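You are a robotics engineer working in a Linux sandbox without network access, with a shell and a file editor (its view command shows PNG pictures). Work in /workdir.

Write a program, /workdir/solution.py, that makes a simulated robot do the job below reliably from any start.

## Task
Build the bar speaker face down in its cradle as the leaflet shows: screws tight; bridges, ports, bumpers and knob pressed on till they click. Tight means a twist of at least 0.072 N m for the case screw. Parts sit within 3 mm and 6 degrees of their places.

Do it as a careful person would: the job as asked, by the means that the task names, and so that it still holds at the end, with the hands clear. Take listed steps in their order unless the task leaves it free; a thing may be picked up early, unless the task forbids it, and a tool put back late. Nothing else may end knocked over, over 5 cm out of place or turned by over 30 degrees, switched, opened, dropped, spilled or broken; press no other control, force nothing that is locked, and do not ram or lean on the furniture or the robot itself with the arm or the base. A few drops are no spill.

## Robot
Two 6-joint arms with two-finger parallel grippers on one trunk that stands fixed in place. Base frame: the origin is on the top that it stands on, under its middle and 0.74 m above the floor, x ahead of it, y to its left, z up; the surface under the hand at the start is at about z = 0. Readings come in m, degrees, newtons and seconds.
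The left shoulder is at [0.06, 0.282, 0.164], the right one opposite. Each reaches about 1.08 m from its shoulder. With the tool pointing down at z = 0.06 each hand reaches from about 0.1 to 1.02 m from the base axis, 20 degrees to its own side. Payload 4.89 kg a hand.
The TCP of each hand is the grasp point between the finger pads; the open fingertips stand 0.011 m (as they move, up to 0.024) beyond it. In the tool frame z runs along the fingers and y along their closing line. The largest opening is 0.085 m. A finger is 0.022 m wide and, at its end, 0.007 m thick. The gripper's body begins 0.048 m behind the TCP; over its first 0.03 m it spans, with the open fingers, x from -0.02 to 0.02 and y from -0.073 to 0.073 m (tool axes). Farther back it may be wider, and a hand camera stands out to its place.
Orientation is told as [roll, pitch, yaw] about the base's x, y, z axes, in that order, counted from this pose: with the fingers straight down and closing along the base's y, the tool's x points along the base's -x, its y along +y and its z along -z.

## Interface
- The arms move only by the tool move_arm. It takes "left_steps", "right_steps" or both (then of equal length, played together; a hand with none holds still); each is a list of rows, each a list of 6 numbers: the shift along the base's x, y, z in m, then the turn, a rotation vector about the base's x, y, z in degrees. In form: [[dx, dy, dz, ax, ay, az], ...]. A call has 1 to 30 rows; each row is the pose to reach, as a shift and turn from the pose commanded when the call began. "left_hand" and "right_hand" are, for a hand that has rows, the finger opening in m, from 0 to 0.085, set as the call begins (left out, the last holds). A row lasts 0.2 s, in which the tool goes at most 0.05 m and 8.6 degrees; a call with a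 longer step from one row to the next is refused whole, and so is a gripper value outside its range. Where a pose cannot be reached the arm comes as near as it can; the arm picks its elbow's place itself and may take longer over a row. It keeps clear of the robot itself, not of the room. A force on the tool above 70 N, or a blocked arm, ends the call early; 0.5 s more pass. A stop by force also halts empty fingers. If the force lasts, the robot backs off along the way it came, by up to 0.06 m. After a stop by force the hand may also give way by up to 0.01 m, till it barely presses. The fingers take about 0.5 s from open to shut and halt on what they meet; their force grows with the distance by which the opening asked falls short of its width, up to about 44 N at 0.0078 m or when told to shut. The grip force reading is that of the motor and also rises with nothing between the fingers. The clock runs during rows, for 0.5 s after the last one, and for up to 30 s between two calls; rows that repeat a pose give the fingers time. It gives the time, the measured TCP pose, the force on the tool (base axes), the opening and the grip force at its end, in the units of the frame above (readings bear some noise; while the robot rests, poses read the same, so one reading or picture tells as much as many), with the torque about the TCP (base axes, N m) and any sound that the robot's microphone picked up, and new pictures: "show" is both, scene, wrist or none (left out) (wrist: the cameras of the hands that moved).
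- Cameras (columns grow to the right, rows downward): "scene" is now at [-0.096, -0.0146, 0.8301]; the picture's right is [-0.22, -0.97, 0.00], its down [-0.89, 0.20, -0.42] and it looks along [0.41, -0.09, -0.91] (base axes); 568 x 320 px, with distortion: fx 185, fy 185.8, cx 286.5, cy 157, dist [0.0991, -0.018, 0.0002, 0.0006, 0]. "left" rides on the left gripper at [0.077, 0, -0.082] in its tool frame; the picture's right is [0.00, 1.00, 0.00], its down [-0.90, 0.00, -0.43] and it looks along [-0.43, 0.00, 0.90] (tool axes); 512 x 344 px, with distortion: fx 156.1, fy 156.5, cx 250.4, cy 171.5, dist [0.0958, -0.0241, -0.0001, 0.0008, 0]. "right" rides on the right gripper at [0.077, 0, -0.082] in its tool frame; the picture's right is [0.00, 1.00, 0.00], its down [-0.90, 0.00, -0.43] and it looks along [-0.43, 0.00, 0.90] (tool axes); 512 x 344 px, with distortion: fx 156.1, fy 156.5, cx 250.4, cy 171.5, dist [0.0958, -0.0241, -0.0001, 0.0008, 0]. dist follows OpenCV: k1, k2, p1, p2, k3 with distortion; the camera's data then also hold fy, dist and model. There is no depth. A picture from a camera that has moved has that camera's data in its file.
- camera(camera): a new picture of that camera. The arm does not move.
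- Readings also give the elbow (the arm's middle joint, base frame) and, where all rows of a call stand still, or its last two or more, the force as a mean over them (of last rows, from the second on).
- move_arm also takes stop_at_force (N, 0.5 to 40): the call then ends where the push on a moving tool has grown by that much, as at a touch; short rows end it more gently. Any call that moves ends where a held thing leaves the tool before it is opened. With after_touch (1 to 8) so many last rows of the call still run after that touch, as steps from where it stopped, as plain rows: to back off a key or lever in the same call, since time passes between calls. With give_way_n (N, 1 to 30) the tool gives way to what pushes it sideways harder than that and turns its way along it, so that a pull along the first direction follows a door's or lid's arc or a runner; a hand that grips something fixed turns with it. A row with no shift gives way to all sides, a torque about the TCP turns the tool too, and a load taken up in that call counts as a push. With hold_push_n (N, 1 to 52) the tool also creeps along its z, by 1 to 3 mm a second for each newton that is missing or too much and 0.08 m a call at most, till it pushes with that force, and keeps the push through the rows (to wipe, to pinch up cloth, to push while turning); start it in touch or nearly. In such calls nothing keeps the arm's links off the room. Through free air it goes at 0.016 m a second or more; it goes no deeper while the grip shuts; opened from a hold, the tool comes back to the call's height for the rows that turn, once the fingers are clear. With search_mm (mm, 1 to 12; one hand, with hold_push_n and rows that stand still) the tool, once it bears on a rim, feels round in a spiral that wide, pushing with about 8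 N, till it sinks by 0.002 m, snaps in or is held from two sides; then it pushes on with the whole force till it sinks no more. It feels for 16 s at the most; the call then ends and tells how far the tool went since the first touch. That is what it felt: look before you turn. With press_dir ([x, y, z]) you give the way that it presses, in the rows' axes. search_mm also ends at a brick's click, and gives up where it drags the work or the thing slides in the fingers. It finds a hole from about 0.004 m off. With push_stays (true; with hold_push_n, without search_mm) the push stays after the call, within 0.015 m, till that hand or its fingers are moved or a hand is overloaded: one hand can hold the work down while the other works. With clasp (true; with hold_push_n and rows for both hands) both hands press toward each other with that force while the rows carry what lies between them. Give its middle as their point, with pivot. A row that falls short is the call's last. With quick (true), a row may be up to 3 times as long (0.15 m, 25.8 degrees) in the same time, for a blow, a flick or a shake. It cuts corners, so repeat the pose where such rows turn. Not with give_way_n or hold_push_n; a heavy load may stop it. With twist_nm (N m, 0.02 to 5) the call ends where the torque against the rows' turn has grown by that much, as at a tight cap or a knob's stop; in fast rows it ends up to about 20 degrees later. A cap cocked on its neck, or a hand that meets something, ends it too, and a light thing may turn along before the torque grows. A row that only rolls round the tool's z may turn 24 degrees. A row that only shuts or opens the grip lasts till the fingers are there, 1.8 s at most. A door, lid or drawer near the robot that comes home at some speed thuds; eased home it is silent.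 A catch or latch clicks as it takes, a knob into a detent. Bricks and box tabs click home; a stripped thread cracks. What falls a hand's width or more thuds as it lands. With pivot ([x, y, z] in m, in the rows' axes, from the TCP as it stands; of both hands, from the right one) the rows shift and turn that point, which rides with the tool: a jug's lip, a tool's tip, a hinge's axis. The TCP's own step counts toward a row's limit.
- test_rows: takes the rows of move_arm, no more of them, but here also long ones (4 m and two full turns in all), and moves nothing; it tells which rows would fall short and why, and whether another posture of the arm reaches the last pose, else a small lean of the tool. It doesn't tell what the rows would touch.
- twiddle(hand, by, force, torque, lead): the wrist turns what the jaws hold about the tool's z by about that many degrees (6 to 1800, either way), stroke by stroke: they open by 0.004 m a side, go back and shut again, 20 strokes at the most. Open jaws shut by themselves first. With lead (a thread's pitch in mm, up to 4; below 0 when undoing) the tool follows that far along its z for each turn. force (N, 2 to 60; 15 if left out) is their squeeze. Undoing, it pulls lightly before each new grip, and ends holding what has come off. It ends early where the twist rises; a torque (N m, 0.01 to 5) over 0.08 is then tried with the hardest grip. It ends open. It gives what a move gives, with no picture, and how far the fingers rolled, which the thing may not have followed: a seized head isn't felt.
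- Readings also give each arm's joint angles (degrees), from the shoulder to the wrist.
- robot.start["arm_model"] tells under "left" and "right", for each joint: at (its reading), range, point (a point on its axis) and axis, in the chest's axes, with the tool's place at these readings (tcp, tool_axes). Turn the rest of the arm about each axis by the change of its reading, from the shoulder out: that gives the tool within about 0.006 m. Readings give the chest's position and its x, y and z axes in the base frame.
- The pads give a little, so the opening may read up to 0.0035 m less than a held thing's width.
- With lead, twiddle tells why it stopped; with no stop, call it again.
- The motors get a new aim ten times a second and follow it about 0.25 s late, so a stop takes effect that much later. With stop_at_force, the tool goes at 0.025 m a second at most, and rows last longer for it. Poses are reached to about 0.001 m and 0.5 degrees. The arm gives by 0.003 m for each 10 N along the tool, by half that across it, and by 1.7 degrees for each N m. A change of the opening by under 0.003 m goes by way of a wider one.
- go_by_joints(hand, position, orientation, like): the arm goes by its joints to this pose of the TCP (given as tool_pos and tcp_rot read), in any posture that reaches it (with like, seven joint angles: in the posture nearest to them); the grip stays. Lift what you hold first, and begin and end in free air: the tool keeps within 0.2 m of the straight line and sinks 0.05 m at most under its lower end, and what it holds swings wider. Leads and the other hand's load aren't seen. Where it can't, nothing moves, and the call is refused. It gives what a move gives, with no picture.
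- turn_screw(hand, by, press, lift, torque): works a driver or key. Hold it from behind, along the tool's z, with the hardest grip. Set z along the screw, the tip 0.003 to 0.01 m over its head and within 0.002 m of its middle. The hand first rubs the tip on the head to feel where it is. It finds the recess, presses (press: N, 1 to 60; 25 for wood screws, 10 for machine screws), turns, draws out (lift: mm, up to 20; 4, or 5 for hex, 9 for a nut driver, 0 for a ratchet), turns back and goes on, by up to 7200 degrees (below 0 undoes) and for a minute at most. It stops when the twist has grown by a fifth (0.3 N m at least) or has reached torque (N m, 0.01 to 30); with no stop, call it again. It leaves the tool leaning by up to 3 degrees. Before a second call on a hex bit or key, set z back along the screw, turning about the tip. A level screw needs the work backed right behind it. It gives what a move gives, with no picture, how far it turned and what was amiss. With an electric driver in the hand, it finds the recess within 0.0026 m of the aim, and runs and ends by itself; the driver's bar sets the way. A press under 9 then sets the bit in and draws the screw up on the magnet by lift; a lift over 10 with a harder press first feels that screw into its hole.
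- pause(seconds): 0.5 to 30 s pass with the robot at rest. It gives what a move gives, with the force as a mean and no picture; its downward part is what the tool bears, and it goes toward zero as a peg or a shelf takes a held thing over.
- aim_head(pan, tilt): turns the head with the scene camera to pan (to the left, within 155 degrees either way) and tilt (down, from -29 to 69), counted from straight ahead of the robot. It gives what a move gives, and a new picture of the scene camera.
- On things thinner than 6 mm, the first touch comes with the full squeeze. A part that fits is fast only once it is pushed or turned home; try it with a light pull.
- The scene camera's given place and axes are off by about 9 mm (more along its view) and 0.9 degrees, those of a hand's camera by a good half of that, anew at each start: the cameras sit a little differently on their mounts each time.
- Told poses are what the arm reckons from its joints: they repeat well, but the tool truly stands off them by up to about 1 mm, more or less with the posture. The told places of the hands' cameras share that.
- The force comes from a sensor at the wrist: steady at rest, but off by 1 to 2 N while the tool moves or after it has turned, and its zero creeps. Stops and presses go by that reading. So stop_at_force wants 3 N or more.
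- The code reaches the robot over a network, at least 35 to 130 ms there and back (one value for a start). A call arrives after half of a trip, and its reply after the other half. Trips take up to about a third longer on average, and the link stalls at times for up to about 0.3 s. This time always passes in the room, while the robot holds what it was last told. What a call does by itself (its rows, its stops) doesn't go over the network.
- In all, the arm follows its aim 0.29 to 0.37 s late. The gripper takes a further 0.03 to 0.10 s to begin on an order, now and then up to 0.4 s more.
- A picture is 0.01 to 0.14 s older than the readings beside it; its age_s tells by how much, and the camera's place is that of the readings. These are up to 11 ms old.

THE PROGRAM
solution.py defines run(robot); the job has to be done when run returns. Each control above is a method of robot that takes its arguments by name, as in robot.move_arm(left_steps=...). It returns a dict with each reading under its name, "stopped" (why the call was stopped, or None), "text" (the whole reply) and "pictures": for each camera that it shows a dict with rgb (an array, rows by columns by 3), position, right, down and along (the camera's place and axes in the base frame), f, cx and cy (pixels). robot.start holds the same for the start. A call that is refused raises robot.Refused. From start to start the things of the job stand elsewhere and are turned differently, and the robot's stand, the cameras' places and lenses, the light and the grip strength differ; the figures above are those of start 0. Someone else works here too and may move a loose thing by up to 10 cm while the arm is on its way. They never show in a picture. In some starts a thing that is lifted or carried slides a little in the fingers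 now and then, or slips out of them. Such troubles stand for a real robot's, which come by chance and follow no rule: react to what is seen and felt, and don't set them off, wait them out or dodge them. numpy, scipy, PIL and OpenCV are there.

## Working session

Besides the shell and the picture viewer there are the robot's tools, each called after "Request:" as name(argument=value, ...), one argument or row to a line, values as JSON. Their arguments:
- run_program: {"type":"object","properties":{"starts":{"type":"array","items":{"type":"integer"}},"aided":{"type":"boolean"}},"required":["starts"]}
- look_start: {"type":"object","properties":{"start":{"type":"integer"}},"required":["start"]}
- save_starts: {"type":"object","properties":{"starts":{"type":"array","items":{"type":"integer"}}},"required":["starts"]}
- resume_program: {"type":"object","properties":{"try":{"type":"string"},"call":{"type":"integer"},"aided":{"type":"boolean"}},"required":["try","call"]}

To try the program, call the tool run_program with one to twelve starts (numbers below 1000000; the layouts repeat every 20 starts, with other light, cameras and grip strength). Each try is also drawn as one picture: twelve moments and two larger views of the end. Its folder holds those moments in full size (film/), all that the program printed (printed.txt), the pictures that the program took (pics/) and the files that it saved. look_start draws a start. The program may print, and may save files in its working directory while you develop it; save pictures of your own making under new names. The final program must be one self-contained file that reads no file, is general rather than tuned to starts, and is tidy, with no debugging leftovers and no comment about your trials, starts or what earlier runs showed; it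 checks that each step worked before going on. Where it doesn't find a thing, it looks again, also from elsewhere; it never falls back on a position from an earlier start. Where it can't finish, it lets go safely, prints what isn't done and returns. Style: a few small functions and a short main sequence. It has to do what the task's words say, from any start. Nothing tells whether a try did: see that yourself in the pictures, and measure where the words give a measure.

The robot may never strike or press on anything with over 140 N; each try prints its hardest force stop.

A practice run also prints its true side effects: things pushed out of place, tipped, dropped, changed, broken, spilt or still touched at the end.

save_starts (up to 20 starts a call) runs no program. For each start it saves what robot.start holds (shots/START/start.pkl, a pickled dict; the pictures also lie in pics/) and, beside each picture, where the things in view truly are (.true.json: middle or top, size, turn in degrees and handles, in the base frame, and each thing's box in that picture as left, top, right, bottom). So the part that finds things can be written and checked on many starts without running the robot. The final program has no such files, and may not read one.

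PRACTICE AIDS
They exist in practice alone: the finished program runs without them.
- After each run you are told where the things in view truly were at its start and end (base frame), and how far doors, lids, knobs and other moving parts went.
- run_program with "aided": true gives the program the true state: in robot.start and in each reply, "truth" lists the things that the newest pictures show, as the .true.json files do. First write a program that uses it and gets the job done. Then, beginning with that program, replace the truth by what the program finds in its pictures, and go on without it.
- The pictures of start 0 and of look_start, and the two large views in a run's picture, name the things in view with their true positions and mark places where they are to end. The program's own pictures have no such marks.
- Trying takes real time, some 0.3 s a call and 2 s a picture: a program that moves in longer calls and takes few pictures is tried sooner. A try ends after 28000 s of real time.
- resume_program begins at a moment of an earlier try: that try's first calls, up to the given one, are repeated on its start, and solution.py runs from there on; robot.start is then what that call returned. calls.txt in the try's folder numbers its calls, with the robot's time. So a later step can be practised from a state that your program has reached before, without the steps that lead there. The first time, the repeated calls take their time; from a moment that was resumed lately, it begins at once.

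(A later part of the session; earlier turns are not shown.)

```bash
cd /workdir && ls && wc -l src/* && cat src/10_geometry.py src/20_kinds.py src/30_view.py
```

```text
build.sh
dev
pics
runs
shots
solution.py
src
start0
tools
v
  184 src/10_geometry.py
  153 src/20_kinds.py
  194 src/30_view.py
  185 src/35_find.py
   62 src/37_strays.py
  160 src/40_arm.py
   88 src/50_bench.py
  185 src/60_worker.py
  218 src/70_handling.py
  197 src/80_build.py
   39 src/90_main.py
 1665 total
"""Builds the bar speaker in its cradle, in the order of the leaflet.

Lengths are in mm, angles in degrees, and poses are 4 x 4 matrices in the base frame.
"""
import itertools
import re
from collections import namedtuple
from dataclasses import dataclass, replace
from functools import cache, cached_property

import cv2
import numpy as np
from scipy.ndimage import binary_opening, gaussian_filter1d
from scipy.spatial import cKDTree
from scipy.spatial.distance import cdist
from scipy.spatial.transform import Rotation

cv2.setNumThreads(1)


class Trouble(Exception):
    """A step did not work out."""


# ---------------------------------------------------------------- geometry

def frame(x=0.0, y=0.0, z=0.0, roll=0.0, pitch=0.0, yaw=0.0):
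    pose = np.eye(4)
    pose[:3, :3] = Rotation.from_euler("xyz", [roll, pitch, yaw], degrees=True).as_matrix()
    pose[:3, 3] = x, y, z
    return pose


def angles(pose):
    """Roll, pitch and yaw."""
    return np.degrees([np.arctan2(pose[2, 1], pose[2, 2]), -np.arcsin(np.clip(pose[2, 0], -1, 1)),
                       np.arctan2(pose[1, 0], pose[0, 0])])


def tilt(pose):
    return np.degrees(np.arccos(np.clip(pose[2, 2], -1, 1)))


def is_toppled(pose):
    return tilt(pose) > 55


def wrap(angle, period=360):
    return (angle + period / 2) % period - period / 2


def raised(pose, height):
    return frame(z=height) @ pose


def at_height(pose, z):
    return raised(pose, z - pose[2, 3])


def turned(pose, yaw):
    """Turned about the upright through its origin."""
    return frame(*pose[:3, 3], yaw=yaw) @ frame(*-pose[:3, 3]) @ pose


def apply(pose, points):
    return np.asarray(points, float) @ pose[:3, :3].T + pose[:3, 3]


def apart(a, b):
    """Level distance between two poses."""
    return np.linalg.norm(a[:2, 3] - b[:2, 3])


def unit(vectors):
    return vectors / (np.linalg.norm(vectors, axis=-1, keepdims=True) + 1e-12)


inverse = np.linalg.inv

# An upright box, or a cylinder of diameter `length` where there is no width.
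Solid = namedtuple("Solid", "x y bottom top length width", defaults=[None])


def grown(s, by):
    return Solid(s.x, s.y, s.bottom - by, s.top + by, s.length + 2 * by, s.width and s.width + 2 * by)


def distance(solids, points):
    """Roughly how far the points are from the nearest solid; below zero inside it."""
    nearest = np.full(points.shape[:-1], np.inf)
    for s in solids:
        x, y, z = points[..., 0] - s.x, points[..., 1] - s.y, points[..., 2]
        if s.width is None:
            side = np.hypot(x, y) - s.length / 2
        else:
            side = np.maximum(abs(x) - s.length / 2, abs(y) - s.width / 2)
        nearest = np.minimum(nearest, np.maximum(side, np.maximum(s.bottom - z, z - s.top)))
    return nearest


def balls(points):
    """Balls are rows of x, y, z and radius."""
    return np.c_[points, np.zeros(len(points))]


def gap_between(a, b):
    """The least gap between two sets of balls."""
    return np.min(cdist(a[:, :3], b[:, :3]) - a[:, 3:] - b[:, 3])


def pierced(solids, points, eye, behind=False):
    """Whether a solid lies on the way from each point to the eye, or also behind the point."""
    rays = eye - points + 1e-9
    hit = np.zeros(len(points), bool)
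    for s in solids:
        origins = points - (s.x, s.y, (s.bottom + s.top) / 2)
        half = np.array([s.length, s.width or s.length, s.top - s.bottom]) / 2
        low, high = (-half - origins) / rays, (half - origins) / rays
        enter, leave = np.minimum(low, high).max(1), np.maximum(low, high).min(1)
        if s.width is None:
            square = np.sum(rays[:, :2] ** 2, 1)
            middle = -np.sum(origins[:, :2] * rays[:, :2], 1) / square
            chord = np.sqrt(np.maximum(middle ** 2 - (np.sum(origins[:, :2] ** 2, 1) - half[0] ** 2) / square, 0))
            enter, leave = np.maximum(enter, middle - chord), np.minimum(leave, middle + chord)
        hit |= (leave > enter) & (enter < 1) & (behind | (leave > 0))
    return hit


# Edges are rows of a point and its tangent.

def line(a, b):
    a, b = np.array(a, float), np.array(b, float)
    count = int(2 * np.sqrt(np.linalg.norm(b - a))) + 1
    return np.c_[a + (np.arange(count)[:, None] + 0.5) / count * (b - a), np.tile(unit(b - a), (count, 1))]


def ring(x, y, z, diameter):
    a = np.linspace(0, 2 * np.pi, int(np.clip(diameter, 10, 24)) * 2, endpoint=False)
    return np.c_[x + diameter / 2 * np.cos(a), y + diameter / 2 * np.sin(a), z + 0 * a, -np.sin(a), np.cos(a), 0 * a]


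def corners(x, y, length, width):
    return [(x + i * length / 2, y + j * width / 2) for i, j in ((-1, -1), (1, -1), (1, 1), (-1, 1))]


def rectangle(x, y, z, length, width):
    points = [(*corner, z) for corner in corners(x, y, length, width)]
    return [line(points[i - 1], points[i]) for i in range(4)]


def edges_of(s, eye):
    """The edges of a solid, for a cylinder with the two sides that bound it as the eye sees it."""
    if s.width is None:
        centre = np.array([s.x, s.y])
        toward = eye[:2] - centre
        spread = np.arccos(min(1, s.length / 2 / (np.linalg.norm(toward) + 1e-9)))
        feet = [centre + s.length / 2 * np.array([np.cos(a), np.sin(a)])
                for a in np.arctan2(toward[1], toward[0]) + np.array([-spread, spread])]
        level = [ring(s.x, s.y, z, s.length) for z in (s.bottom, s.top)]
    else:
        feet = corners(s.x, s.y, s.length, s.width)
        level = rectangle(s.x, s.y, s.bottom, s.length, s.width) + rectangle(s.x, s.y, s.top, s.length, s.width)
    return level + [line((*foot, s.bottom), (*foot, s.top)) for foot in feet]


def skeleton(solids):
    """Points along the edges of the solids."""
    return np.vstack([edge[:, :3] for s in solids for edge in edges_of(s, np.array([1e4, 0, 0]))])


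def normals(edges, eye):
    """Across the edges and across the line of sight."""
    return unit(np.cross(edges[:, 3:], eye - edges[:, :3]))


def silhouette(solids, eye):
    """Points on the outline that the eye sees, and their outward normals."""
    edges = np.vstack([edge for s in solids for edge in edges_of(s, eye)])
    edges = edges[abs(np.sum(edges[:, 3:] * unit(eye - edges[:, :3]), 1)) < 0.95]
    points, across = edges[:, :3], normals(edges, eye)
    inner, outer = (pierced(solids, points + side * 0.1 * across, eye, behind=True) for side in (-1, 1))
    return points[inner != outer], (across * np.where(inner, 1, -1)[:, None])[inner != outer]


# ---------------------------------------------------------------- the things
# Each has its origin under its middle and stands as it is built in.

MAT, GREEN, ORANGE, BLUE, WOOD, DARK, GREY, HIDDEN = range(8)

# Where the fingertips go, the hand's yaw, the width between the pads, how poor a grip it is,
# and whether the part can be built in from it.
Grip = namedtuple("Grip", "x y tip yaw width cost final", defaults=[0, True])


@dataclass(eq=False)
class Kind:
    name: str
    body: list
    outline: list = ()      # solids whose silhouette shows well
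    marks: list = ()        # other edges that show well
    vague: list = ()        # solids around whatever spoils those edges
    spots: tuple = ()       # points that differ in colour from a second set; on a green thing they are greener
    faint: float = 0.08     # a contrast of those spots that tells nothing
    colours: tuple = (GREY,)
    shade: float = 0.3      # how much brightness counts against hue at its edges
    period: int = 0         # the turn after which it looks the same; 0 if it is round
    grips: list = ()
    leans: tuple = (0, 20, 32, 45, 60, -18)     # of a hand that grips it
    spare: float = 14.0     # how much wider than it the fingers come
    squeeze: float = 7.0    # and how much narrower they are told to shut
    toppled: tuple = ()     # the tilts at which it may also come to rest

    @cached_property
    def points(self):
        return skeleton(self.body)

    @cached_property
    def size(self):
        return max(s.length for s in self.body)

    @cached_property
    def waist(self):
        """The middle of its widest part."""
        return next(np.array([0, 0, (s.bottom + s.top) / 2]) for s in self.body if s.length == self.size)

    def resting(self, place, yaw, tipped):
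        """Its pose with the waist over this place of what it rests on, and the top tipped toward the yaw."""
        pose = frame(pitch=tipped, yaw=yaw) @ frame(*-self.waist, yaw=90)
        return frame(*place) @ raised(pose, -apply(pose, self.points)[:, 2].min())


@dataclass(eq=False)
class Thing:
    kind: Kind
    pose: np.ndarray
    sure: bool = True       # not so a part that was only seen from afar, and dimly or at a new place

    @property
    def middle(self):
        return apply(self.pose, self.kind.waist)


def gap_to(things, points):
    """How far each of the points is from the nearest of the things."""
    gaps = [distance(t.kind.body, apply(inverse(t.pose), points)) for t in things]
    return np.min(gaps, 0) if gaps else np.full(np.shape(points)[:-1], np.inf)


def rings(places, z, diameter):
    return [ring(x, y, z, diameter) for x, y in places]


def dots(edges):
    return np.vstack(edges)[:, :3]


def cell_ribs(*rows):
    return dots([line((a, side * y, 6.5), (b, side * y, 6.5))
                 for a, b in ((-51, -47), (-13, -6)) for y in rows for side in (-1, 1)])


DRIVER_PLACES = [(-112, 0), (112, 0)]
SCREW_PLACES = corners(0, 0, 320.8, 70.4)
PORT_PLACES = [(-78, 25), (78, 25)]
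BUMPER_PLACES = [(-123, 0), (123, 0)]
KNOB_PLACE = (48, -12)

CRADLE_PLATE = Solid(0, 0, 0, 11.3, 379, 124)
CRADLE_STOPS = [Solid(x, y, 11, 35, 44, 15) for x, y in corners(0, 0, 240, 106)] + [Solid(x, 0, 11, 35, 15, 44) for x in (-178, 178)]
CRADLE_TABS = [s for side in (-1, 1) for s in (Solid(202 * side, 0, 0, 4, 26, 28), Solid(204 * side, 0, 4, 9, 11))]
CRADLE = Kind("cradle", [CRADLE_PLATE] + CRADLE_STOPS + CRADLE_TABS, [CRADLE_PLATE], vague=CRADLE_STOPS + CRADLE_TABS, period=180)

LEAFLET = Kind("leaflet", [Solid(0, 0.15 * z, z - 11, z + 11, 420, 193 - 0.72 * z) for z in range(0, 265, 22)],
               marks=[line((-210, -96.5, 1), (210, -96.5, 1))] + [line((x, -96, 0), (x, 39, 265)) for x in (-210, 210)],
               period=360)

POSTS = [Solid(x, y, 0, 43, 11) for x, y in SCREW_PLACES] + [Solid(x, 0, 0, 39, 8) for x in (-152, -72, 72, 152)]
WALLS = [s for side in (-1, 1) for s in (Solid(0, 43.7 * side, 0, 23.4, 340, 2.6), Solid(168.7 * side, 0, 0, 23.4, 2.6, 90))]
HOUSING = Kind("front housing", [Solid(0, 0, 0, 1.2, 340, 90)] + WALLS + POSTS,
               [Solid(0, 0, 0.4, 23.4, 339.7, 90)], rings(DRIVER_PLACES, 1, 47.1),
               vague=[grown(s, 1) for s in POSTS], spots=(cell_ribs(20.4), cell_ribs(12, 28)), colours=(DARK, GREY), period=360,
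               grips=[grip for yaw in (0, 180) for grip in (Grip(-5, 0, 3.3, yaw, 43), Grip(0, -43.7, 8, yaw, 2.7, 25),
                                                           Grip(0, 43.7, 8, yaw, 2.7, 25))],
               leans=(0,), spare=7, squeeze=9, toppled=(90, -90))

SHELL_BOX, HUMP = Solid(0, 0, 0.4, 22.3, 339.8, 89.7), Solid(-16, 0, 22, 38, 57, 40)
SHELL = Kind("rear shell", [SHELL_BOX, HUMP], [SHELL_BOX],
             rings(PORT_PLACES, 22.1, 18.8) + rings([KNOB_PLACE], 22.1, 10.2) + rings(SCREW_PLACES, 22.1, 5.1),
             vague=[HUMP], spots=(dots(rings(PORT_PLACES, 22, 10)), dots(rings(PORT_PLACES, 22, 30))), period=360,
             grips=[Grip(-5, 0, 24.5, yaw, 40) for yaw in (0, 180)], leans=(0,), squeeze=9, toppled=(90, -90))

MESH = Kind("mesh disc", [Solid(0, 0, 0, 6, 55)], marks=[ring(0, 0, 6, 55.4)],
            grips=[Grip(0, 0, 1, 0, 55)], leans=(0, 20, 32, 45, -18), squeeze=5.5)

DRIVER = Kind("driver", [Solid(0, 0, 0, 6, 55), Solid(0, 0, 6, 22, 36), Solid(0, 0, 22, 24, 33.9)],
              marks=[ring(0, 0, 24, 33.9), ring(0, 0, 6, 55)],
              spots=(dots([ring(0, 0, 18.5, 36.5)]), dots([ring(0, 0, 24, 20)])), grips=[Grip(0, 0, 14, 0, 36)],
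              toppled=(120, 180))

BRIDGE = Kind("bridge", [Solid(0, 0, 0, 8, 94, 16)], marks=rectangle(0, 0, 8, 94, 16.1) + rings([(-40, 0), (40, 0)], 8, 5),
              period=180, grips=[Grip(x, 0, 1.2, 0, 16, x / 4, x == 0) for x in (0, 26)])

BOARD_FITTINGS = [Solid(-11, 6, 1, 19.5, 18, 20), Solid(10, -12, 1, 14, 14, 14), Solid(10, -12, 14, 48, 6)]
BOARD = Kind("sound board", [Solid(0, 0, 0, 1.6, 48, 58)] + BOARD_FITTINGS,
             marks=rectangle(0, 0, 1.6, 48, 58) + [ring(10, -12, 48, 6)], vague=[grown(s, 1.5) for s in BOARD_FITTINGS[:2]],
             spots=(dots([ring(10, -12, 14, 11)]), dots([ring(-11, 6, 19.5, 10)])), colours=(GREEN,), period=360,
             grips=[Grip(-13, 6, 6, yaw, 20) for yaw in (0, 180)] + [Grip(10, -12, 24, yaw, 6, 0, False) for yaw in range(0, 360, 20)])

CELL = Kind("cell pack", [Solid(0, 0, 0, 19, 65, 37)], [Solid(0, 0, 5, 15.4, 63.4, 36)],
            vague=[Solid(x, y, 0, 19, 8) for x, y in corners(0, 0, 63, 36)], colours=(BLUE,), period=180,
            grips=[Grip(0, 0, 5, 0, 37), Grip(12, 0, 3, 0, 37, 6, False), Grip(0, 0, 3, 90, 65, 6, False)], toppled=(90,))

SCREW = Kind("screw", [Solid(0, 0, 0, 16, 4), Solid(0, 0, 16, 20, 8.6)], marks=[ring(0, 0, 19.8, 8.2)], shade=0.1,
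             grips=[Grip(x, 0, 9, 0, 9, abs(x)) for x in (0, 6, -6)] + [Grip(4, 0, 2, 0, 9, 10, False)], toppled=(81,))

BORE = dots([ring(0, 0, 0, 2.5)]), dots([ring(0, 0, 0, 10)])

BUMPER_BODY = [Solid(0, 0, 0, 6, 18.4), Solid(0, 0, 6, 11, 19.2), Solid(0, 0, 11, 12, 17)]
BUMPER = Kind("bumper", BUMPER_BODY, BUMPER_BODY, spots=BORE, faint=0.3, colours=(ORANGE,), grips=[Grip(0, 0, 2, 0, 20)],
              toppled=(90, 180))

PORT_BODY = [Solid(0, 0, 0, 14, 17), Solid(0, 0, 14, 22, 26.3)]
PORT = Kind("port", PORT_BODY, PORT_BODY, [ring(0, 0, 22, 13.8)], colours=(DARK, GREY),
            spots=(dots([ring(0, 0, 22, 9)]), dots([ring(0, 0, 22, 20)])),
            grips=[Grip(0, 0, 15.5, 0, 27), Grip(2, 0, 3, 0, 27, 10, False)], toppled=(73, 180))

KNOB = Kind("knob", [Solid(0, 0, 0, 14, 26), Solid(0, 0, 14, 15, 24.2)], marks=[ring(0, 0, 14.8, 24.2)],
            spots=BORE, faint=0.3, grips=[Grip(0, 0, 1.5, 0, 26)], toppled=(90, 180))

MAST = [Solid(-3, 0, 0, 85, 96), Solid(-20, 0, 85, 105, 190, 58), Solid(-30, 0, 100, 800, 100, 60)]
STAND = MAST + [Solid(60, y, 0, 100, 152) for y in (-420, 420)]
COLLARS = [Solid(60, y, 36, 75, 204) for y in (-420, 420)]      # around the arms' feet; parts can lie under them

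HALVES = [HOUSING, SHELL]
SMALL_PARTS = [MESH, DRIVER, BRIDGE, BOARD, CELL, BUMPER, PORT, KNOB]


# ---------------------------------------------------------------- pictures

FINGER = [(0, 6, 8), (6, 11, 11), (11, 38, 14.5)]       # its thickness between two heights above its tip


def fingertip(gap):
    """How far the fingertips stand beyond the TCP."""
    return np.interp(gap, [0, 20, 40, 55, 70, 85], [24.3, 24.3, 22.9, 20.6, 16.8, 11.0])


def gripper_solids(gap):
    tip = -fingertip(gap)
    solids = [Solid(0, 0, tip + 58, 100, 40, 120 + gap * 0.3)]
    for side in (-1, 1):
        solids += [Solid(0, side * (gap + thick) / 2, tip + low, tip + high, 22, thick) for low, high, thick in FINGER]
        solids += [Solid(0, side * (gap / 2 + 12), tip + 38, tip + 58, 30, 32)]
    return solids


def sample(image, pixels):
    pixels = np.asarray(pixels, np.float32)
    flat = pixels.reshape(len(pixels), -1, 2)
    values = cv2.remap(image, flat, None, cv2.INTER_CUBIC, borderMode=cv2.BORDER_REPLICATE)
    return values.reshape(pixels.shape[:-1] + image.shape[2:])


class View:
    """A picture of a hand camera, with where that camera and its hand were."""

    def __init__(self, picture, mount, hand, gap):
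        self.rgb = np.asarray(picture["rgb"], np.float32)
        self.focus = np.array([picture["f"], picture["fy"]])
        self.centre = np.array([picture["cx"], picture["cy"]])
        self.distortion = np.array(picture["dist"], float)
        self.pose, self.hand, self.gap = hand @ mount, hand, gap

    @property
    def eye(self):
        return self.pose[:3, 3]

    def project(self, points):
        local = (points - self.eye) @ self.pose[:3, :3]
        depth = np.maximum(local[..., 2], 1e-3)
        x, y = local[..., 0] / depth, local[..., 1] / depth
        k1, k2, p1, p2, k3 = self.distortion
        r = np.minimum(x * x + y * y, 3.5)
        gain = 1 + r * (k1 + r * (k2 + r * k3)) + 2 * np.clip(p1 * y + p2 * x, -0.1, 0.1)
        return np.clip(np.stack([x * gain + p2 * r, y * gain + p1 * r], -1) * self.focus + self.centre, -3e3, 3e3)

    def on_level(self, pixels, z):
        """Where the rays of these pixels meet the height z."""
        flat = cv2.undistortPointsIter((np.reshape(pixels, (-1, 1, 2)) - self.centre) / self.focus, np.eye(3),
                                       self.distortion, None, None, (cv2.TERM_CRITERIA_COUNT, 20, 0))[:, 0]
        rays = np.c_[flat, np.ones(len(flat))] @ self.pose[:3, :3].T
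        return self.eye + rays * (z - self.eye[2]) / np.minimum(rays[:, 2:], -0.01)

    def filled_by(self, solids, pose):
        mask = np.zeros(self.rgb.shape[:2], np.uint8)
        for solid in solids:
            pixels = self.project(apply(pose, skeleton([solid])))
            cv2.fillConvexPoly(mask, cv2.convexHull(np.int32(pixels.round())), 1)
        return mask > 0

    @cached_property
    def clear(self):
        """The part of the picture that is off its rim and covered by neither the gripper nor the robot's stand."""
        pixels = np.moveaxis(np.indices(self.rgb.shape[:2])[::-1], 0, -1)
        coarse = pixels[1::3, 1::3]
        stand = pierced(STAND, self.on_level(coarse, 0), self.eye).reshape(coarse.shape[:2])
        inner = np.linalg.norm(pixels - self.centre, axis=-1) < 1.62 * self.focus[0]
        inner &= cv2.resize(np.uint8(stand), inner.shape[::-1]) == 0
        mask = np.uint8(inner & ~self.filled_by(gripper_solids(self.gap), self.hand))
        return cv2.erode(mask, np.ones((5, 5)), borderValue=0) > 0

    @cached_property
    def mat_colour(self):
        """Found by a test that a warm or a cool cast does not upset."""
        pixels = cv2.blur(self.rgb, (4, 4))[::4, ::4]
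        r, g, b = np.log(np.moveaxis(pixels, -1, 0) + 1)
        green = pixels[(2 * g - r - b > 0.2) & (abs(r - b) < 0.33) & (g > r - 0.04) & (pixels[..., 1] > 50)]
        return np.median(green, 0) if len(green) else np.full(3, 128.0)

    @cached_property
    def tones(self):
        """How green, how warm and how light each pixel is, with the mat as the measure."""
        r, g, b = np.moveaxis(cv2.GaussianBlur(self.rgb, (0, 0), 0.9) / self.mat_colour * (135, 165, 140), -1, 0)
        total = r + g + b
        return np.float32([(2 * g - r - b) / (total + 45), (r - b) / (total + 45), total / 440])

    @cached_property
    def colours(self):
        green, warm, light = self.tones
        return np.select([~self.clear, warm < -0.22, (warm > 0.25) & (abs(green + 0.11) < 0.08), warm > 0.09,
                          light < 0.26, green > 0.18, green < 0.07],
                         [HIDDEN, BLUE, ORANGE, WOOD, DARK, GREEN, GREY], MAT).astype(np.uint8)

    def under(self, image, points):
        """What an image of the picture's size holds at these points."""
        columns, rows = np.clip(self.project(points).round(), 0, np.array(image.shape[1::-1]) - 1).astype(int).T
        return image[rows.T, columns.T]

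    def sees(self, points):
        return self.under(self.clear, points)

    def across(self, points, outward):
        """The pixels of edge points, and the directions across the edges in the picture."""
        pixels = self.project(points)
        along = self.project(points + 0.1 * unit(np.cross(self.eye - points, outward))) - pixels
        return pixels, unit(np.c_[-along[:, 1], along[:, 0]])

    def find_edges(self, points, outward, reach, shade):
        """The clearest edge within reach of each point: its pixel, its normal and its contrast."""
        pixels, normal = self.across(points, outward)
        steps = np.arange(-reach - 2, reach + 2.1, 0.25)
        lines = pixels[:, None] + steps[:, None] * normal[:, None]
        sideways = (normal[:, ::-1] * (0.8, -0.8))[:, None]
        colours = sum(sample(self.rgb, lines + k * sideways) for k in (-1, 0, 1)) / 3
        mat = unit(self.mat_colour)
        colours = 2 * (colours - (1 - shade) * (colours @ mat)[..., None] * mat)
        slope = 4 * np.linalg.norm(gaussian_filter1d(colours, 2.4, axis=1, order=1), axis=2)[:, 7:-7]
        before, here, after = slope[:, :-2], slope[:, 1:-1], slope[:, 2:]
        peaks = here * ((here >= before) & (here >= after))
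        best = np.arange(len(points)), np.argmax(peaks * (1 - 0.6 * (steps[8:-8] / reach) ** 2), 1)
        offset = steps[8:-8][best[1]] + np.clip((before - after)[best] / np.minimum(before - 2 * here + after, -1e-6)[best], -1, 1) / 8
        return pixels + offset[:, None] * normal, normal, peaks[best]


def exposed(kind, pose, points, view):
    """Which of these points of a thing the view shows."""
    eye = apply(inverse(pose), view.eye)
    return view.sees(apply(pose, points)) & ~pierced([grown(s, -0.3) for s in kind.body], points, eye)


def covered(things, points, eye, behind=False):
    """Which points lie behind one of the things."""
    hidden = np.zeros(len(points), bool)
    for thing in things:
        back = inverse(thing.pose)
        hidden |= pierced([grown(s, 1) for s in thing.kind.body], apply(back, points), apply(back, eye), behind)
    return hidden


def seen_edges(kind, pose, view, others=()):
    """Points on the edges of a thing that the view shows, and their normals, in the thing's frame."""
    eye = apply(inverse(pose), view.eye)
    outline = kind.body if is_toppled(pose) else kind.outline
    points, outward = silhouette(outline, eye) if outline else np.empty((2, 0, 3))
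    if kind.marks:
        marks = np.vstack(kind.marks)
        marks = marks[exposed(kind, pose, marks[:, :3], view)]
        points, outward = np.vstack([points, marks[:, :3]]), np.vstack([outward, normals(marks, eye)])
    there = apply(pose, points)
    seen = view.sees(there) & ~pierced(kind.vague, points, eye, behind=True) & ~covered(others, there, view.eye)
    return points[seen], outward[seen]


Fit = namedtuple("Fit", "pose values support")      # the support is the share of the thing's edges that were found


def fit(kind, place, spread, views, reaches=(5, 3, 1.5), others=()):
    """Lays a thing on the edges in the views. place(values) gives its pose; the values start at 0 +- spread."""
    values, spread = np.zeros(len(spread)), np.array(spread, float)
    for reach in reaches:
        pose, matches = place(values), []
        shade = Kind.shade if is_toppled(pose) else kind.shade
        for view in views:
            points, outward = seen_edges(kind, pose, view, others)
            if len(points):
                matches.append((view, points, *view.find_edges(apply(pose, points), outward @ pose[:3, :3].T, reach, shade)))
        if not matches:
            return Fit(pose, values, 0.0)

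        def misses(trial):
            there = place(trial)
            return np.concatenate([np.sum((view.project(apply(there, points)) - pixels) * normal, 1)
                                   for view, points, pixels, normal, _ in matches])

        contrast = np.concatenate([match[-1] for match in matches])
        trust = contrast ** 2 / (contrast ** 2 + 6 ** 2)
        miss, change = misses(values), np.zeros(len(values))
        slopes = np.array([(misses(values + 0.01 * step) - miss) / 0.01 for step in np.eye(len(values))]).T
        for scale in np.geomspace(reach, reach / 5, 8):
            weighted = slopes.T * trust / (1 + ((miss + slopes @ change) / scale) ** 2)
            change = -np.linalg.solve(weighted @ slopes + np.diag(0.3 / spread ** 2), weighted @ miss + 0.3 * values / spread ** 2)
        values = values + change
    support = np.mean((abs(miss + slopes @ change) < 0.47 * reach) * np.clip(contrast / 3 - 0.7, 0, 1))
    return Fit(place(values), values, support)


def fit_level(kind, pose, views, reaches=(5, 3, 1.5), others=()):
    """Fits a thing that stands at a known height."""
    return fit(kind, lambda v: frame(v[0], v[1]) @ turned(pose, v[2]), [5, 5, 5], views, reaches, others)
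```

```bash
cd /workdir && cat src/35_find.py src/37_strays.py src/40_arm.py
```

```text
# ---------------------------------------------------------------- finding things

CELL_SIZE = 4.0
BENCH = np.stack(np.meshgrid(np.arange(-80, 900, CELL_SIZE), np.arange(-900, 900, CELL_SIZE), [0.0], indexing="ij"), -1)[:, :, 0]

Sighting = namedtuple("Sighting", "score kind pose")


def cell_of(pose):
    return tuple(np.clip((pose[:2, 3] - BENCH[0, 0, :2]) // CELL_SIZE, 0, np.array(BENCH.shape[:2]) - 1).astype(int))


def spot_bonus(kind, pose, views):
    """For how clearly the spots show that tell this kind, or this end of it, from another."""
    contrasts = []
    for view in views if kind.spots else ():
        spot, plain = (points[exposed(kind, pose, points, view)] for points in kind.spots)
        if len(spot) > 5 and len(plain) > 5:
            spot, plain = (sample(view.rgb, view.project(apply(pose, points))).mean(0) for points in (spot, plain))
            if GREEN in kind.colours:
                contrasts.append(2 * (spot[1] / spot.sum() - plain[1] / plain.sum()))
            else:
                contrasts.append(np.linalg.norm(3 * (spot - plain) - 2 * np.mean(spot - plain)) / np.linalg.norm(spot + plain))
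    return np.clip(0.4 * np.mean(contrasts) / kind.faint - 0.4, -0.3, 0.3) if contrasts else 0.0


def best_sighting(guesses, views, reaches=(5, 3, 1.5)):
    """Of the guessed kinds and poses, the one that fits best."""
    best = Sighting(0.0, None, None)
    for kind, pose in guesses:
        found = fit_level(kind, pose, views, reaches)
        score = found.support + spot_bonus(kind, found.pose, views)
        if found.support > 0.3 and score > best.score:
            best = Sighting(score, kind, found.pose)
    return best


def area_and_middle(pixels):
    moments = cv2.moments(cv2.convexHull(np.float32(pixels)))
    return moments["m00"], np.array([moments["m10"], moments["m01"]]) / max(moments["m00"], 1e-6)


def blobs(view):
    """The pixels of each patch that stands free on the mat."""
    wood = cv2.dilate(cv2.erode(np.uint8(view.colours == WOOD), np.ones((13, 13))), np.ones((17, 17))) > 0
    mask = cv2.morphologyEx(np.uint8((view.colours != MAT) & ~wood), cv2.MORPH_CLOSE, np.ones((3, 3)))
    count, labels, sizes, _ = cv2.connectedComponentsWithStats(cv2.morphologyEx(mask, cv2.MORPH_OPEN, np.ones((3, 3))))
    for label in range(1, count):
        if 25 < sizes[label, cv2.CC_STAT_AREA] < 9000:
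            blob = labels == label
            around = view.colours[(cv2.dilate(np.uint8(blob), np.ones((5, 5))) > 0) & ~blob]
            if np.mean(around == MAT) > 0.6:
                yield np.argwhere(blob)[:, ::-1]


def guesses_for(blob, view):
    """The kinds and poses that would give a patch of this colour and size."""
    area, middle = area_and_middle(blob)
    _, size, yaw = cv2.minAreaRect(np.float32(view.on_level(blob, 4)[:, :2]))
    yaw += 90 * (size[1] > size[0])
    place = view.on_level(middle, 8)[0]
    for kind in SMALL_PARTS:
        if np.isin(view.colours[blob[:, 1], blob[:, 0]], kind.colours).mean() > (0.15 if kind is BOARD else 0.35):
            for turn in range(0, 360, 30) if kind.period == 360 else [0]:
                pose = frame(*place[:2], yaw=yaw + turn)
                expected, expected_middle = area_and_middle(view.project(apply(pose, skeleton(kind.body[:3]))))
                if (0.3 if kind is BOARD else 0.5) < area / expected < 1.7:
                    yield kind, frame(*place - view.on_level(expected_middle, 8)[0]) @ pose


def distinct(sightings, sure_score):
    """The best of the sightings at each place."""
    things = []
    for score, kind, pose in sorted(sightings, key=lambda s: -s.score):
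        if all(apart(t.pose, pose) > 16 and gap_to([t], apply(pose, (0, 0, 1))) > 3 for t in things):
            things.append(Thing(kind, pose, score > sure_score))
    return things


def find_small_parts(views, others):
    sightings = []
    for view in views:
        for blob in blobs(view):
            score, kind, pose = best_sighting(guesses_for(blob, view), [view])
            if score > 0.35 and gap_to(others, apply(pose, (0, 0, 1))) > 3:
                sightings.append(best_sighting([(kind, pose)], nearest_views(views, pose, 3), (3, 1.5)))
    return distinct([s for s in sightings if s.score > 0.4], 0.7)


def screw_evidence(place, view, others):
    """How much less green than the mat around it the head of a screw at this place looks."""
    head = np.r_[place, 19]
    around = dots([ring(*head, 22)])
    around = around[unit(around - head)[:, :2] @ unit(view.eye[:2] - place) < 0.8]
    around = around[view.sees(around) & ~covered(others, around, view.eye, behind=True)]
    if len(around) < 14 or np.linalg.norm(head - view.eye) > 420 or covered(others, head[None], view.eye, behind=True)[0]:
        return None
    green = view.tones[0]
    return np.percentile(view.under(green, around), 10) - view.under(green, dots([ring(*head, 3)])).min()


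def find_screws(views, others):
    """The standing screws, the clearest first."""
    sightings = []
    for view in views:
        green = cv2.GaussianBlur(view.tones[0], (0, 0), 1)
        dip = cv2.morphologyEx(green, cv2.MORPH_CLOSE, np.ones((15, 15))) - green
        on_mat = cv2.blur(np.float32(view.colours == MAT), (21, 21)) > 0.5
        for pixel in np.argwhere((dip > 0.025) & (green == cv2.erode(green, np.ones((5, 5)))) & on_mat & view.clear):
            place = view.on_level(pixel[::-1], 19)[0, :2]
            near = [t for t in others if gap_to([t], np.r_[place, 10]) < 80]
            if (screw_evidence(place, view, near) or 0) > 0.02:
                evidence = [e for e in (screw_evidence(place, v, near) for v in views) if e is not None]
                if np.median(evidence) > 0.015:
                    sightings.append(Sighting(np.sum(evidence) / (len(evidence) + 1), SCREW, frame(*place)))
    return distinct(sightings, 0.025)


def chart(views, colours, z=0.0):
    """For each cell of the bench, how many views show one of these colours there, and how many show the cell."""
    seen = np.array([view.under(view.colours, BENCH + (0, 0, z)) for view in views])
    return np.isin(seen, colours).sum(0), (seen != HIDDEN).sum(0)


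def find_rectangles(share, length, width, count=3):
    """Where a rectangle best covers the high cells of a chart, with low cells around it."""
    reach = int(length / 2 / CELL_SIZE) + 8
    offsets = np.moveaxis(np.mgrid[-reach:reach + 1, -reach:reach + 1, :1], 0, -1)[:, :, 0] * CELL_SIZE
    yaws, scores = range(-90, 90, 4), []
    for yaw in yaws:
        outside = distance([Solid(0, 0, -99, 99, length, width)], apply(frame(yaw=-yaw), offsets))
        inner, rim = outside < 0, abs(outside - 6) < 6
        scores.append(cv2.filter2D(np.float32(share), -1, inner / inner.sum() - 0.7 * rim / rim.sum(),
                                   borderType=cv2.BORDER_CONSTANT))
    best, turn = np.max(scores, 0), np.argmax(scores, 0)
    for _ in range(count):
        cell = np.unravel_index(np.argmax(best), best.shape)
        yield frame(*BENCH[cell], yaw=yaws[turn[cell]])
        best[np.linalg.norm(BENCH - BENCH[cell], axis=-1) < 100] = -9


def find_cradle(views):
    wood, seen = chart(views, [WOOD], 11)
    return next(find_rectangles((2 * wood - seen) / np.maximum(seen, 1), 379, 124))


def half_sightings(kind, views, free, z, tilts):
    """How well the front housing or the rear shell fits the long grey patches at this height."""
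    grey, seen = chart(views, [DARK, GREY], z + 14)
    for place in find_rectangles(np.where(free, (2 * grey - seen) / np.maximum(seen, 1), -1), 340, 45 if 90 in tilts else 90):
        near, ends = nearest_views(views, place), [place, turned(place, 180)]
        if not tilts:
            yield best_sighting([(kind, pose) for pose in ends], near, (9, 6, 3, 1.5))
        for pose, roll, shift in itertools.product(ends, tilts, range(-70, 71, 35) if 90 in tilts else [0]):
            start = pose @ frame(shift, 0, z + 12, roll) @ frame(z=-12)
            found = fit(kind, lambda v: start @ frame(*v), [12, 12, 12, 12, 6, 6], near, (16, 12, 9, 6, 3, 1.5))
            yield Sighting(found.support + spot_bonus(kind, found.pose, near) - 0.1, kind, found.pose)


def find_halves(views, kinds, free):
    """Flat on the mat, propped on something or standing on one side."""
    for kind in kinds:
        best = Sighting(0.0, None, None)
        for z, tilts in [(0, ()), *((z, (0, -25, 25)) for z in (15, 35, 55)), (33, kind.toppled)]:
            if best.score < 0.95:
                best = max(best, *half_sightings(kind, views, free, z, tilts), key=lambda s: s.score)
        log("half", kind.name, float(best.score), *([] if best.kind is None else [best.pose[:3, 3], angles(best.pose)]))
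        if best.score > 0.8:
            yield Thing(kind, best.pose)


def find_leaflet(views, on_mat):
    """By its foot, a grey strip in every view."""
    grey, seen = chart(views, [GREY])
    feet = find_rectangles(np.where(on_mat, (2 * grey - seen) / np.maximum(seen, 1), 0), 420, 193, 1)
    poses = [turned(pose, 180 * (pose[0, 1] < 0)) @ frame(y=shift) for pose in feet for shift in (-30, -15, 0, 15)]
    best = best_sighting([(LEAFLET, pose) for pose in poses], views, (9, 6, 3, 1.5))
    return Thing(LEAFLET, best.pose) if best.kind else None


def nearest_views(views, pose, count=5):
    views = [view for view in views if view.sees(pose[:3, 3])]
    return sorted(views, key=lambda view: np.linalg.norm(view.eye - pose[:3, 3]))[:count]


# ---------------------------------------------------------------- finding a part that has gone astray

def votes_for(kind, view, known):
    """For each pixel 1 on a new patch that may be of this kind, 0 on a known thing of its colour, else -2."""
    alike, light = view.colours == kind.colours[0], view.tones[2]
    new = alike.copy()
    for thing in known:
        filled = view.filled_by([grown(s, 2) for s in thing.kind.body], thing.pose) & view.clear
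        if thing.kind in HALVES and kind.colours[0] == GREY and filled.any():
            filled &= light < 1.2 * np.percentile(light[filled], 85)
        elif thing.kind is CRADLE:
            filled = view.filled_by([grown(s, 2) for s in CRADLE_TABS], thing.pose)
        if kind.colours[0] in (GREY, *thing.kind.colours):
            new &= ~filled
    _, labels, sizes, _ = cv2.connectedComponentsWithStats(np.uint8(binary_opening(new, np.ones((2, 2)))))
    lengths = np.hypot(sizes[:, cv2.CC_STAT_WIDTH], sizes[:, cv2.CC_STAT_HEIGHT]) * view.eye[2] / view.focus[0]
    return np.select([~alike, labels == 0, lengths[labels] < 2 * kind.size + 50], [-2, 0, 1], -2)


def odd_places(kind, views, known, cells, count):
    """Points over these cells of the bench where the views agree on something new that has the colour of this kind."""
    if len(views) < 2:
        return
    points = np.concatenate([BENCH[cells] + (0, 0, z) for z in range(3, 76, 3)])
    votes = np.array([view.under(votes_for(kind, view, known), points) for view in views])
    points, votes = points[np.sum(votes > 0, 0) > 1], votes[:, np.sum(votes > 0, 0) > 1]
    weight = np.sum(votes * [view.sees(points) & ~covered(known, points, view.eye) for view in views], 0)
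    left = (weight > 0) & (gap_to(known, points) > 1)
    for _ in range(count):
        points, weight = points[left], weight[left]
        if not len(points):
            return
        groups = cKDTree(points).query_ball_point(points[::len(points) // 500 + 1], 0.6 * kind.size)
        group = max(groups, key=lambda group: weight[group].sum())
        place = np.average(points[group], 0, weight[group])
        yield place
        left = np.linalg.norm((points - place)[:, :2], axis=1) > max(16, 0.7 * kind.size)


def overlap(kind, pose, view, votes):
    """How well a part at this pose matches the new patch of its colour, from 0 to 1."""
    inside, around = (view.filled_by([grown(s, by) for s in kind.body], pose) & view.clear for by in (0, 9))
    return 2 * np.sum(votes[inside] > 0) / (inside.sum() - 0.7 * np.sum(votes[inside] == 0) + np.sum(votes[around] > 0) + 1)


def sightings_at(place, kind, views, known):
    """How well a part fits here in each way that it may lie, on the mat or on something else."""
    near = [t for t in known if gap_to([t], place) < kind.size + 30]
    votes = [votes_for(kind, view, known) for view in views]
    propped = gap_to(near, place) < kind.size / 2 + 15
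    for tipped in (0, *kind.toppled):
        for yaw in range(0, 360 if tipped % 180 else kind.period or 1, 30):
            pose = kind.resting((0, 0, 0), yaw, tipped)
            x, y, z = place - apply(pose, kind.points.mean(0))
            starts = [(0, [6, 6, 0.01, 0.01, 0.01, 20])] + [(z, [6, 6, 6, kind.size / 5, kind.size / 5, 20])] * bool(propped)
            for height, spread in starts:
                found = fit(kind, lambda v: frame(x, y, height) @ frame(*v) @ pose, spread, views, (8, 5, 3, 2), near)
                match = np.mean([overlap(kind, found.pose, *pair) for pair in zip(views, votes)])
                spots = {0: 0.5, 180: 1.5}.get(tipped, 0) * spot_bonus(kind, found.pose, views)
                yield Sighting(match + found.support / 2 + spots - 0.1 * (height != 0), kind, found.pose)


# ---------------------------------------------------------------- arms
# The hand's frame has its origin at the TCP, z up the fingers, y along their closing line and the camera at -x.

TRAVEL = 125.0          # height of the TCP at which hand and load clear all but the leaflet
HIGH = 330.0            # at which they clear that too
LOW = 100.0             # and down to which an empty hand may go
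CAMERA = frame(-77, 0, 82, 154.5, 0, 90)
WRIST = np.array([0.0, 0.0, 242.0])
SHOULDER_OFFSET = 134.0
NEAREST, FARTHEST = 258.0, 880.0    # of the wrist from the arm's own axis
TWIST_LIMIT = 165.0
DOWN = [0, 0, -1]


def hand_solids(gap):
    return gripper_solids(gap) + [Solid(-65, 0, 66, 115, 70, 46), Solid(0, 0, 78, 140, 106), Solid(0, 0, 140, 200, 106)]


@cache
def hand_points(gap):
    points = skeleton(hand_solids(gap))
    return np.vstack([points[points[:, 2] < 20], points[points[:, 2] > 20][::3]])


def is_under_collar(hand):
    return tilt(hand) > 40 and distance(COLLARS, hand[:3, 3]) < 45


def above(hand, height):
    """Straight up from a pose of the hand, or from under a collar back along the fingers."""
    return hand @ frame(z=1.5 * height) if is_under_collar(hand) else raised(hand, height)


class Arm:
    """One arm with its gripper and camera; both arms share one dict of the newest readings."""

    def __init__(self, robot, side, readings):
        self.robot, self.side, self.readings = robot, side, readings
        self.sign = 1 if side == "left" else -1
        self.axis = np.array([60.0, self.sign * 420.0])
        self.hub, self.parked = frame(*self.around(350, 0), 200), frame(*self.around(450, 100), 300, yaw=self.sign * 100)
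        self.parked_limbs = self.limbs(self.parked)[:5]
        self.mount, self.offset = CAMERA, np.zeros(3)
        self.clicks = self.knocks = 0

    def read(self, name):
        return np.array(self.readings[f"{self.side}_{name}"], float)

    @property
    def pose(self):
        return frame(*self.read("tool_pos") * 1000 + self.offset, *self.read("tcp_rot"))

    @property
    def gap(self):
        return float(self.read("finger_gap")) * 1000

    def around(self, radius, bearing):
        """A place seen from the arm's own axis; the bearing counts from straight ahead outward."""
        return self.axis + radius * np.array([np.cos(np.radians(bearing)), self.sign * np.sin(np.radians(bearing))])

    def span(self, pose):
        return apply(pose, WRIST)[:2] - self.axis

    def heading(self, pose):
        x, y = self.span(pose)
        return np.degrees(np.arctan2(y, x) + self.sign * np.arcsin(min(1, SHOULDER_OFFSET / np.hypot(x, y))))

    def twist(self, pose):
        """About how far the last joint is turned at this pose."""
        return wrap(angles(pose)[2] - self.heading(pose))

    def in_range(self, pose):
        return NEAREST <= np.linalg.norm(self.span(pose)) <= FARTHEST and abs(self.twist(pose)) < TWIST_LIMIT - 10

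    def limbs(self, pose):
        """Balls (x, y, z, radius) along each link of the arm, from its foot to its wrist."""
        foot = frame(*self.axis, yaw=self.heading(pose)) @ np.diag([1, -self.sign, 1, 1])
        hand = inverse(foot) @ pose
        wrist = apply(hand, WRIST)
        x, _, z = wrist - 100 * unit(np.cross((0, 1, 0), hand[:3, 2]))
        reach = np.hypot(x, z - 164)
        rise = np.arctan2(z - 164, x) + np.arccos(min(1, (425 ** 2 + reach ** 2 - 392 ** 2) / (2 * 425 * reach)))
        elbow = [(425 * np.cos(rise), y, 164 + 425 * np.sin(rise)) for y in (138, 7)]
        joints = apply(foot, [(0, 0, 0), (0, 0, 164), (0, 155, 164), *elbow, (x, 0, z), (x, SHOULDER_OFFSET, z), wrist])
        joints = np.c_[joints, (76, 86, 76, 55, 50, 48, 45, 45)]
        return np.linspace(joints[:-1], joints[1:], 9, axis=1)

    def rows(self, poses):
        now = self.pose
        turns = Rotation.from_matrix([p[:3, :3] @ now[:3, :3].T for p in poses]).as_rotvec(degrees=True)
        for before, turn in zip(turns, turns[1:]):
            if np.linalg.norm(turn - before) > 180:
                turn -= 360 * unit(turn)
        return np.c_[[(p[:3, 3] - now[:3, 3]) / 1000 for p in poses], turns].tolist()

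    def play(self, poses, gap=None, **options):
        """One call of move_arm through these poses."""
        if gap is not None:
            options[f"{self.side}_hand"] = float(np.clip(gap, 0, 85)) / 1000
        reply = self.robot.move_arm(**{f"{self.side}_steps": self.rows(poses)}, **options)
        self.readings.update(reply)
        self.clicks += len(re.findall("snap|click", "".join(re.findall("heard:.*", reply["text"]))))
        return reply

    def way(self, start, end, step=44.0):
        """Poses from start to end that keep off the arm's own axis and within the last joint's range."""
        a, b = (np.r_[p[:3, 3], angles(p)[:2], self.heading(p) + self.twist(p)] for p in (start, end))
        nearest = min(NEAREST + 15, *(np.linalg.norm(self.span(p)) for p in (start, end)))
        turn = np.hypot(np.linalg.norm(b[3:5] - a[3:5]), abs(b[5] - a[5]) + abs(b[3] - a[3]))
        count = int(max(np.linalg.norm(b[:3] - a[:3]) / step, turn / 8.0)) + 1
        while True:
            poses = [frame(*values) for values in np.linspace(a, b, count + 1)]
            for pose in poses:
                span = self.span(pose)
                pose[:2, 3] += unit(span) * max(0, nearest - np.linalg.norm(span))
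            if np.linalg.norm(np.diff([p[:3, 3] for p in poses], axis=0), axis=1).max() < 48:
                return poses[1:]
            count += 1

    def can_follow(self, route, then):
        route = [pose for pose in route[:-1] if apart(pose, self.pose) > 1] + route[-1:]
        stride = len(route) // (30 - len(then)) + 1
        tests = (self.rows(route[-1 - first::-stride][::-1] + list(then)) for first in range(stride))
        return all("fall short" not in self.robot.test_rows(**{f"{self.side}_steps": rows})["text"] for rows in tests)

    def follow(self, poses, gap=None, rest=0):
        poses = poses + poses[-1:] * rest
        for first in range(0, len(poses), 30):
            reply = self.play(poses[first:first + 30], gap)
            self.knocks += bool(reply["stopped"]) and "left the tool" not in reply["stopped"]
            if reply["stopped"] or "out of reach" in reply["text"]:
                raise Trouble(f"the {self.side} arm stopped: {reply['stopped'] or 'out of reach'}")

    def move(self, pose, gap=None, step=44.0, rest=0):
        self.follow(self.way(self.pose, pose, step), gap, rest)

    def feel_down(self, pose, slowly, step=2.0):
        """Goes down to the pose or until it meets something, the last stretch slowly; tells how far above it ended."""
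        for goal, length, force in ((above(pose, slowly), 4.5, 6), (pose, step, 4)):
            if goal is pose or self.pose[2, 3] > goal[2, 3] + 2:
                self.play(self.way(self.pose, goal, length)[:30], stop_at_force=force)
        return self.pose[2, 3] - pose[2, 3]

    def grip(self, gap):
        self.play([self.pose] * 2, gap)

    def press(self, force, **options):
        """Pushes down where the hand stands."""
        self.play([self.pose] * 4, hold_push_n=force, press_dir=DOWN, **options)

    def look(self):
        picture = self.robot.camera(camera=self.side)["pictures"][self.side]
        return View(picture, self.mount, self.pose, self.gap)


def camera_at(x, y, z, yaw, pitch=0.0):
    """The hand's pose that puts its camera at this place."""
    return frame(x, y, z, 0, pitch, yaw) @ frame(*-CAMERA[:3, 3])
```

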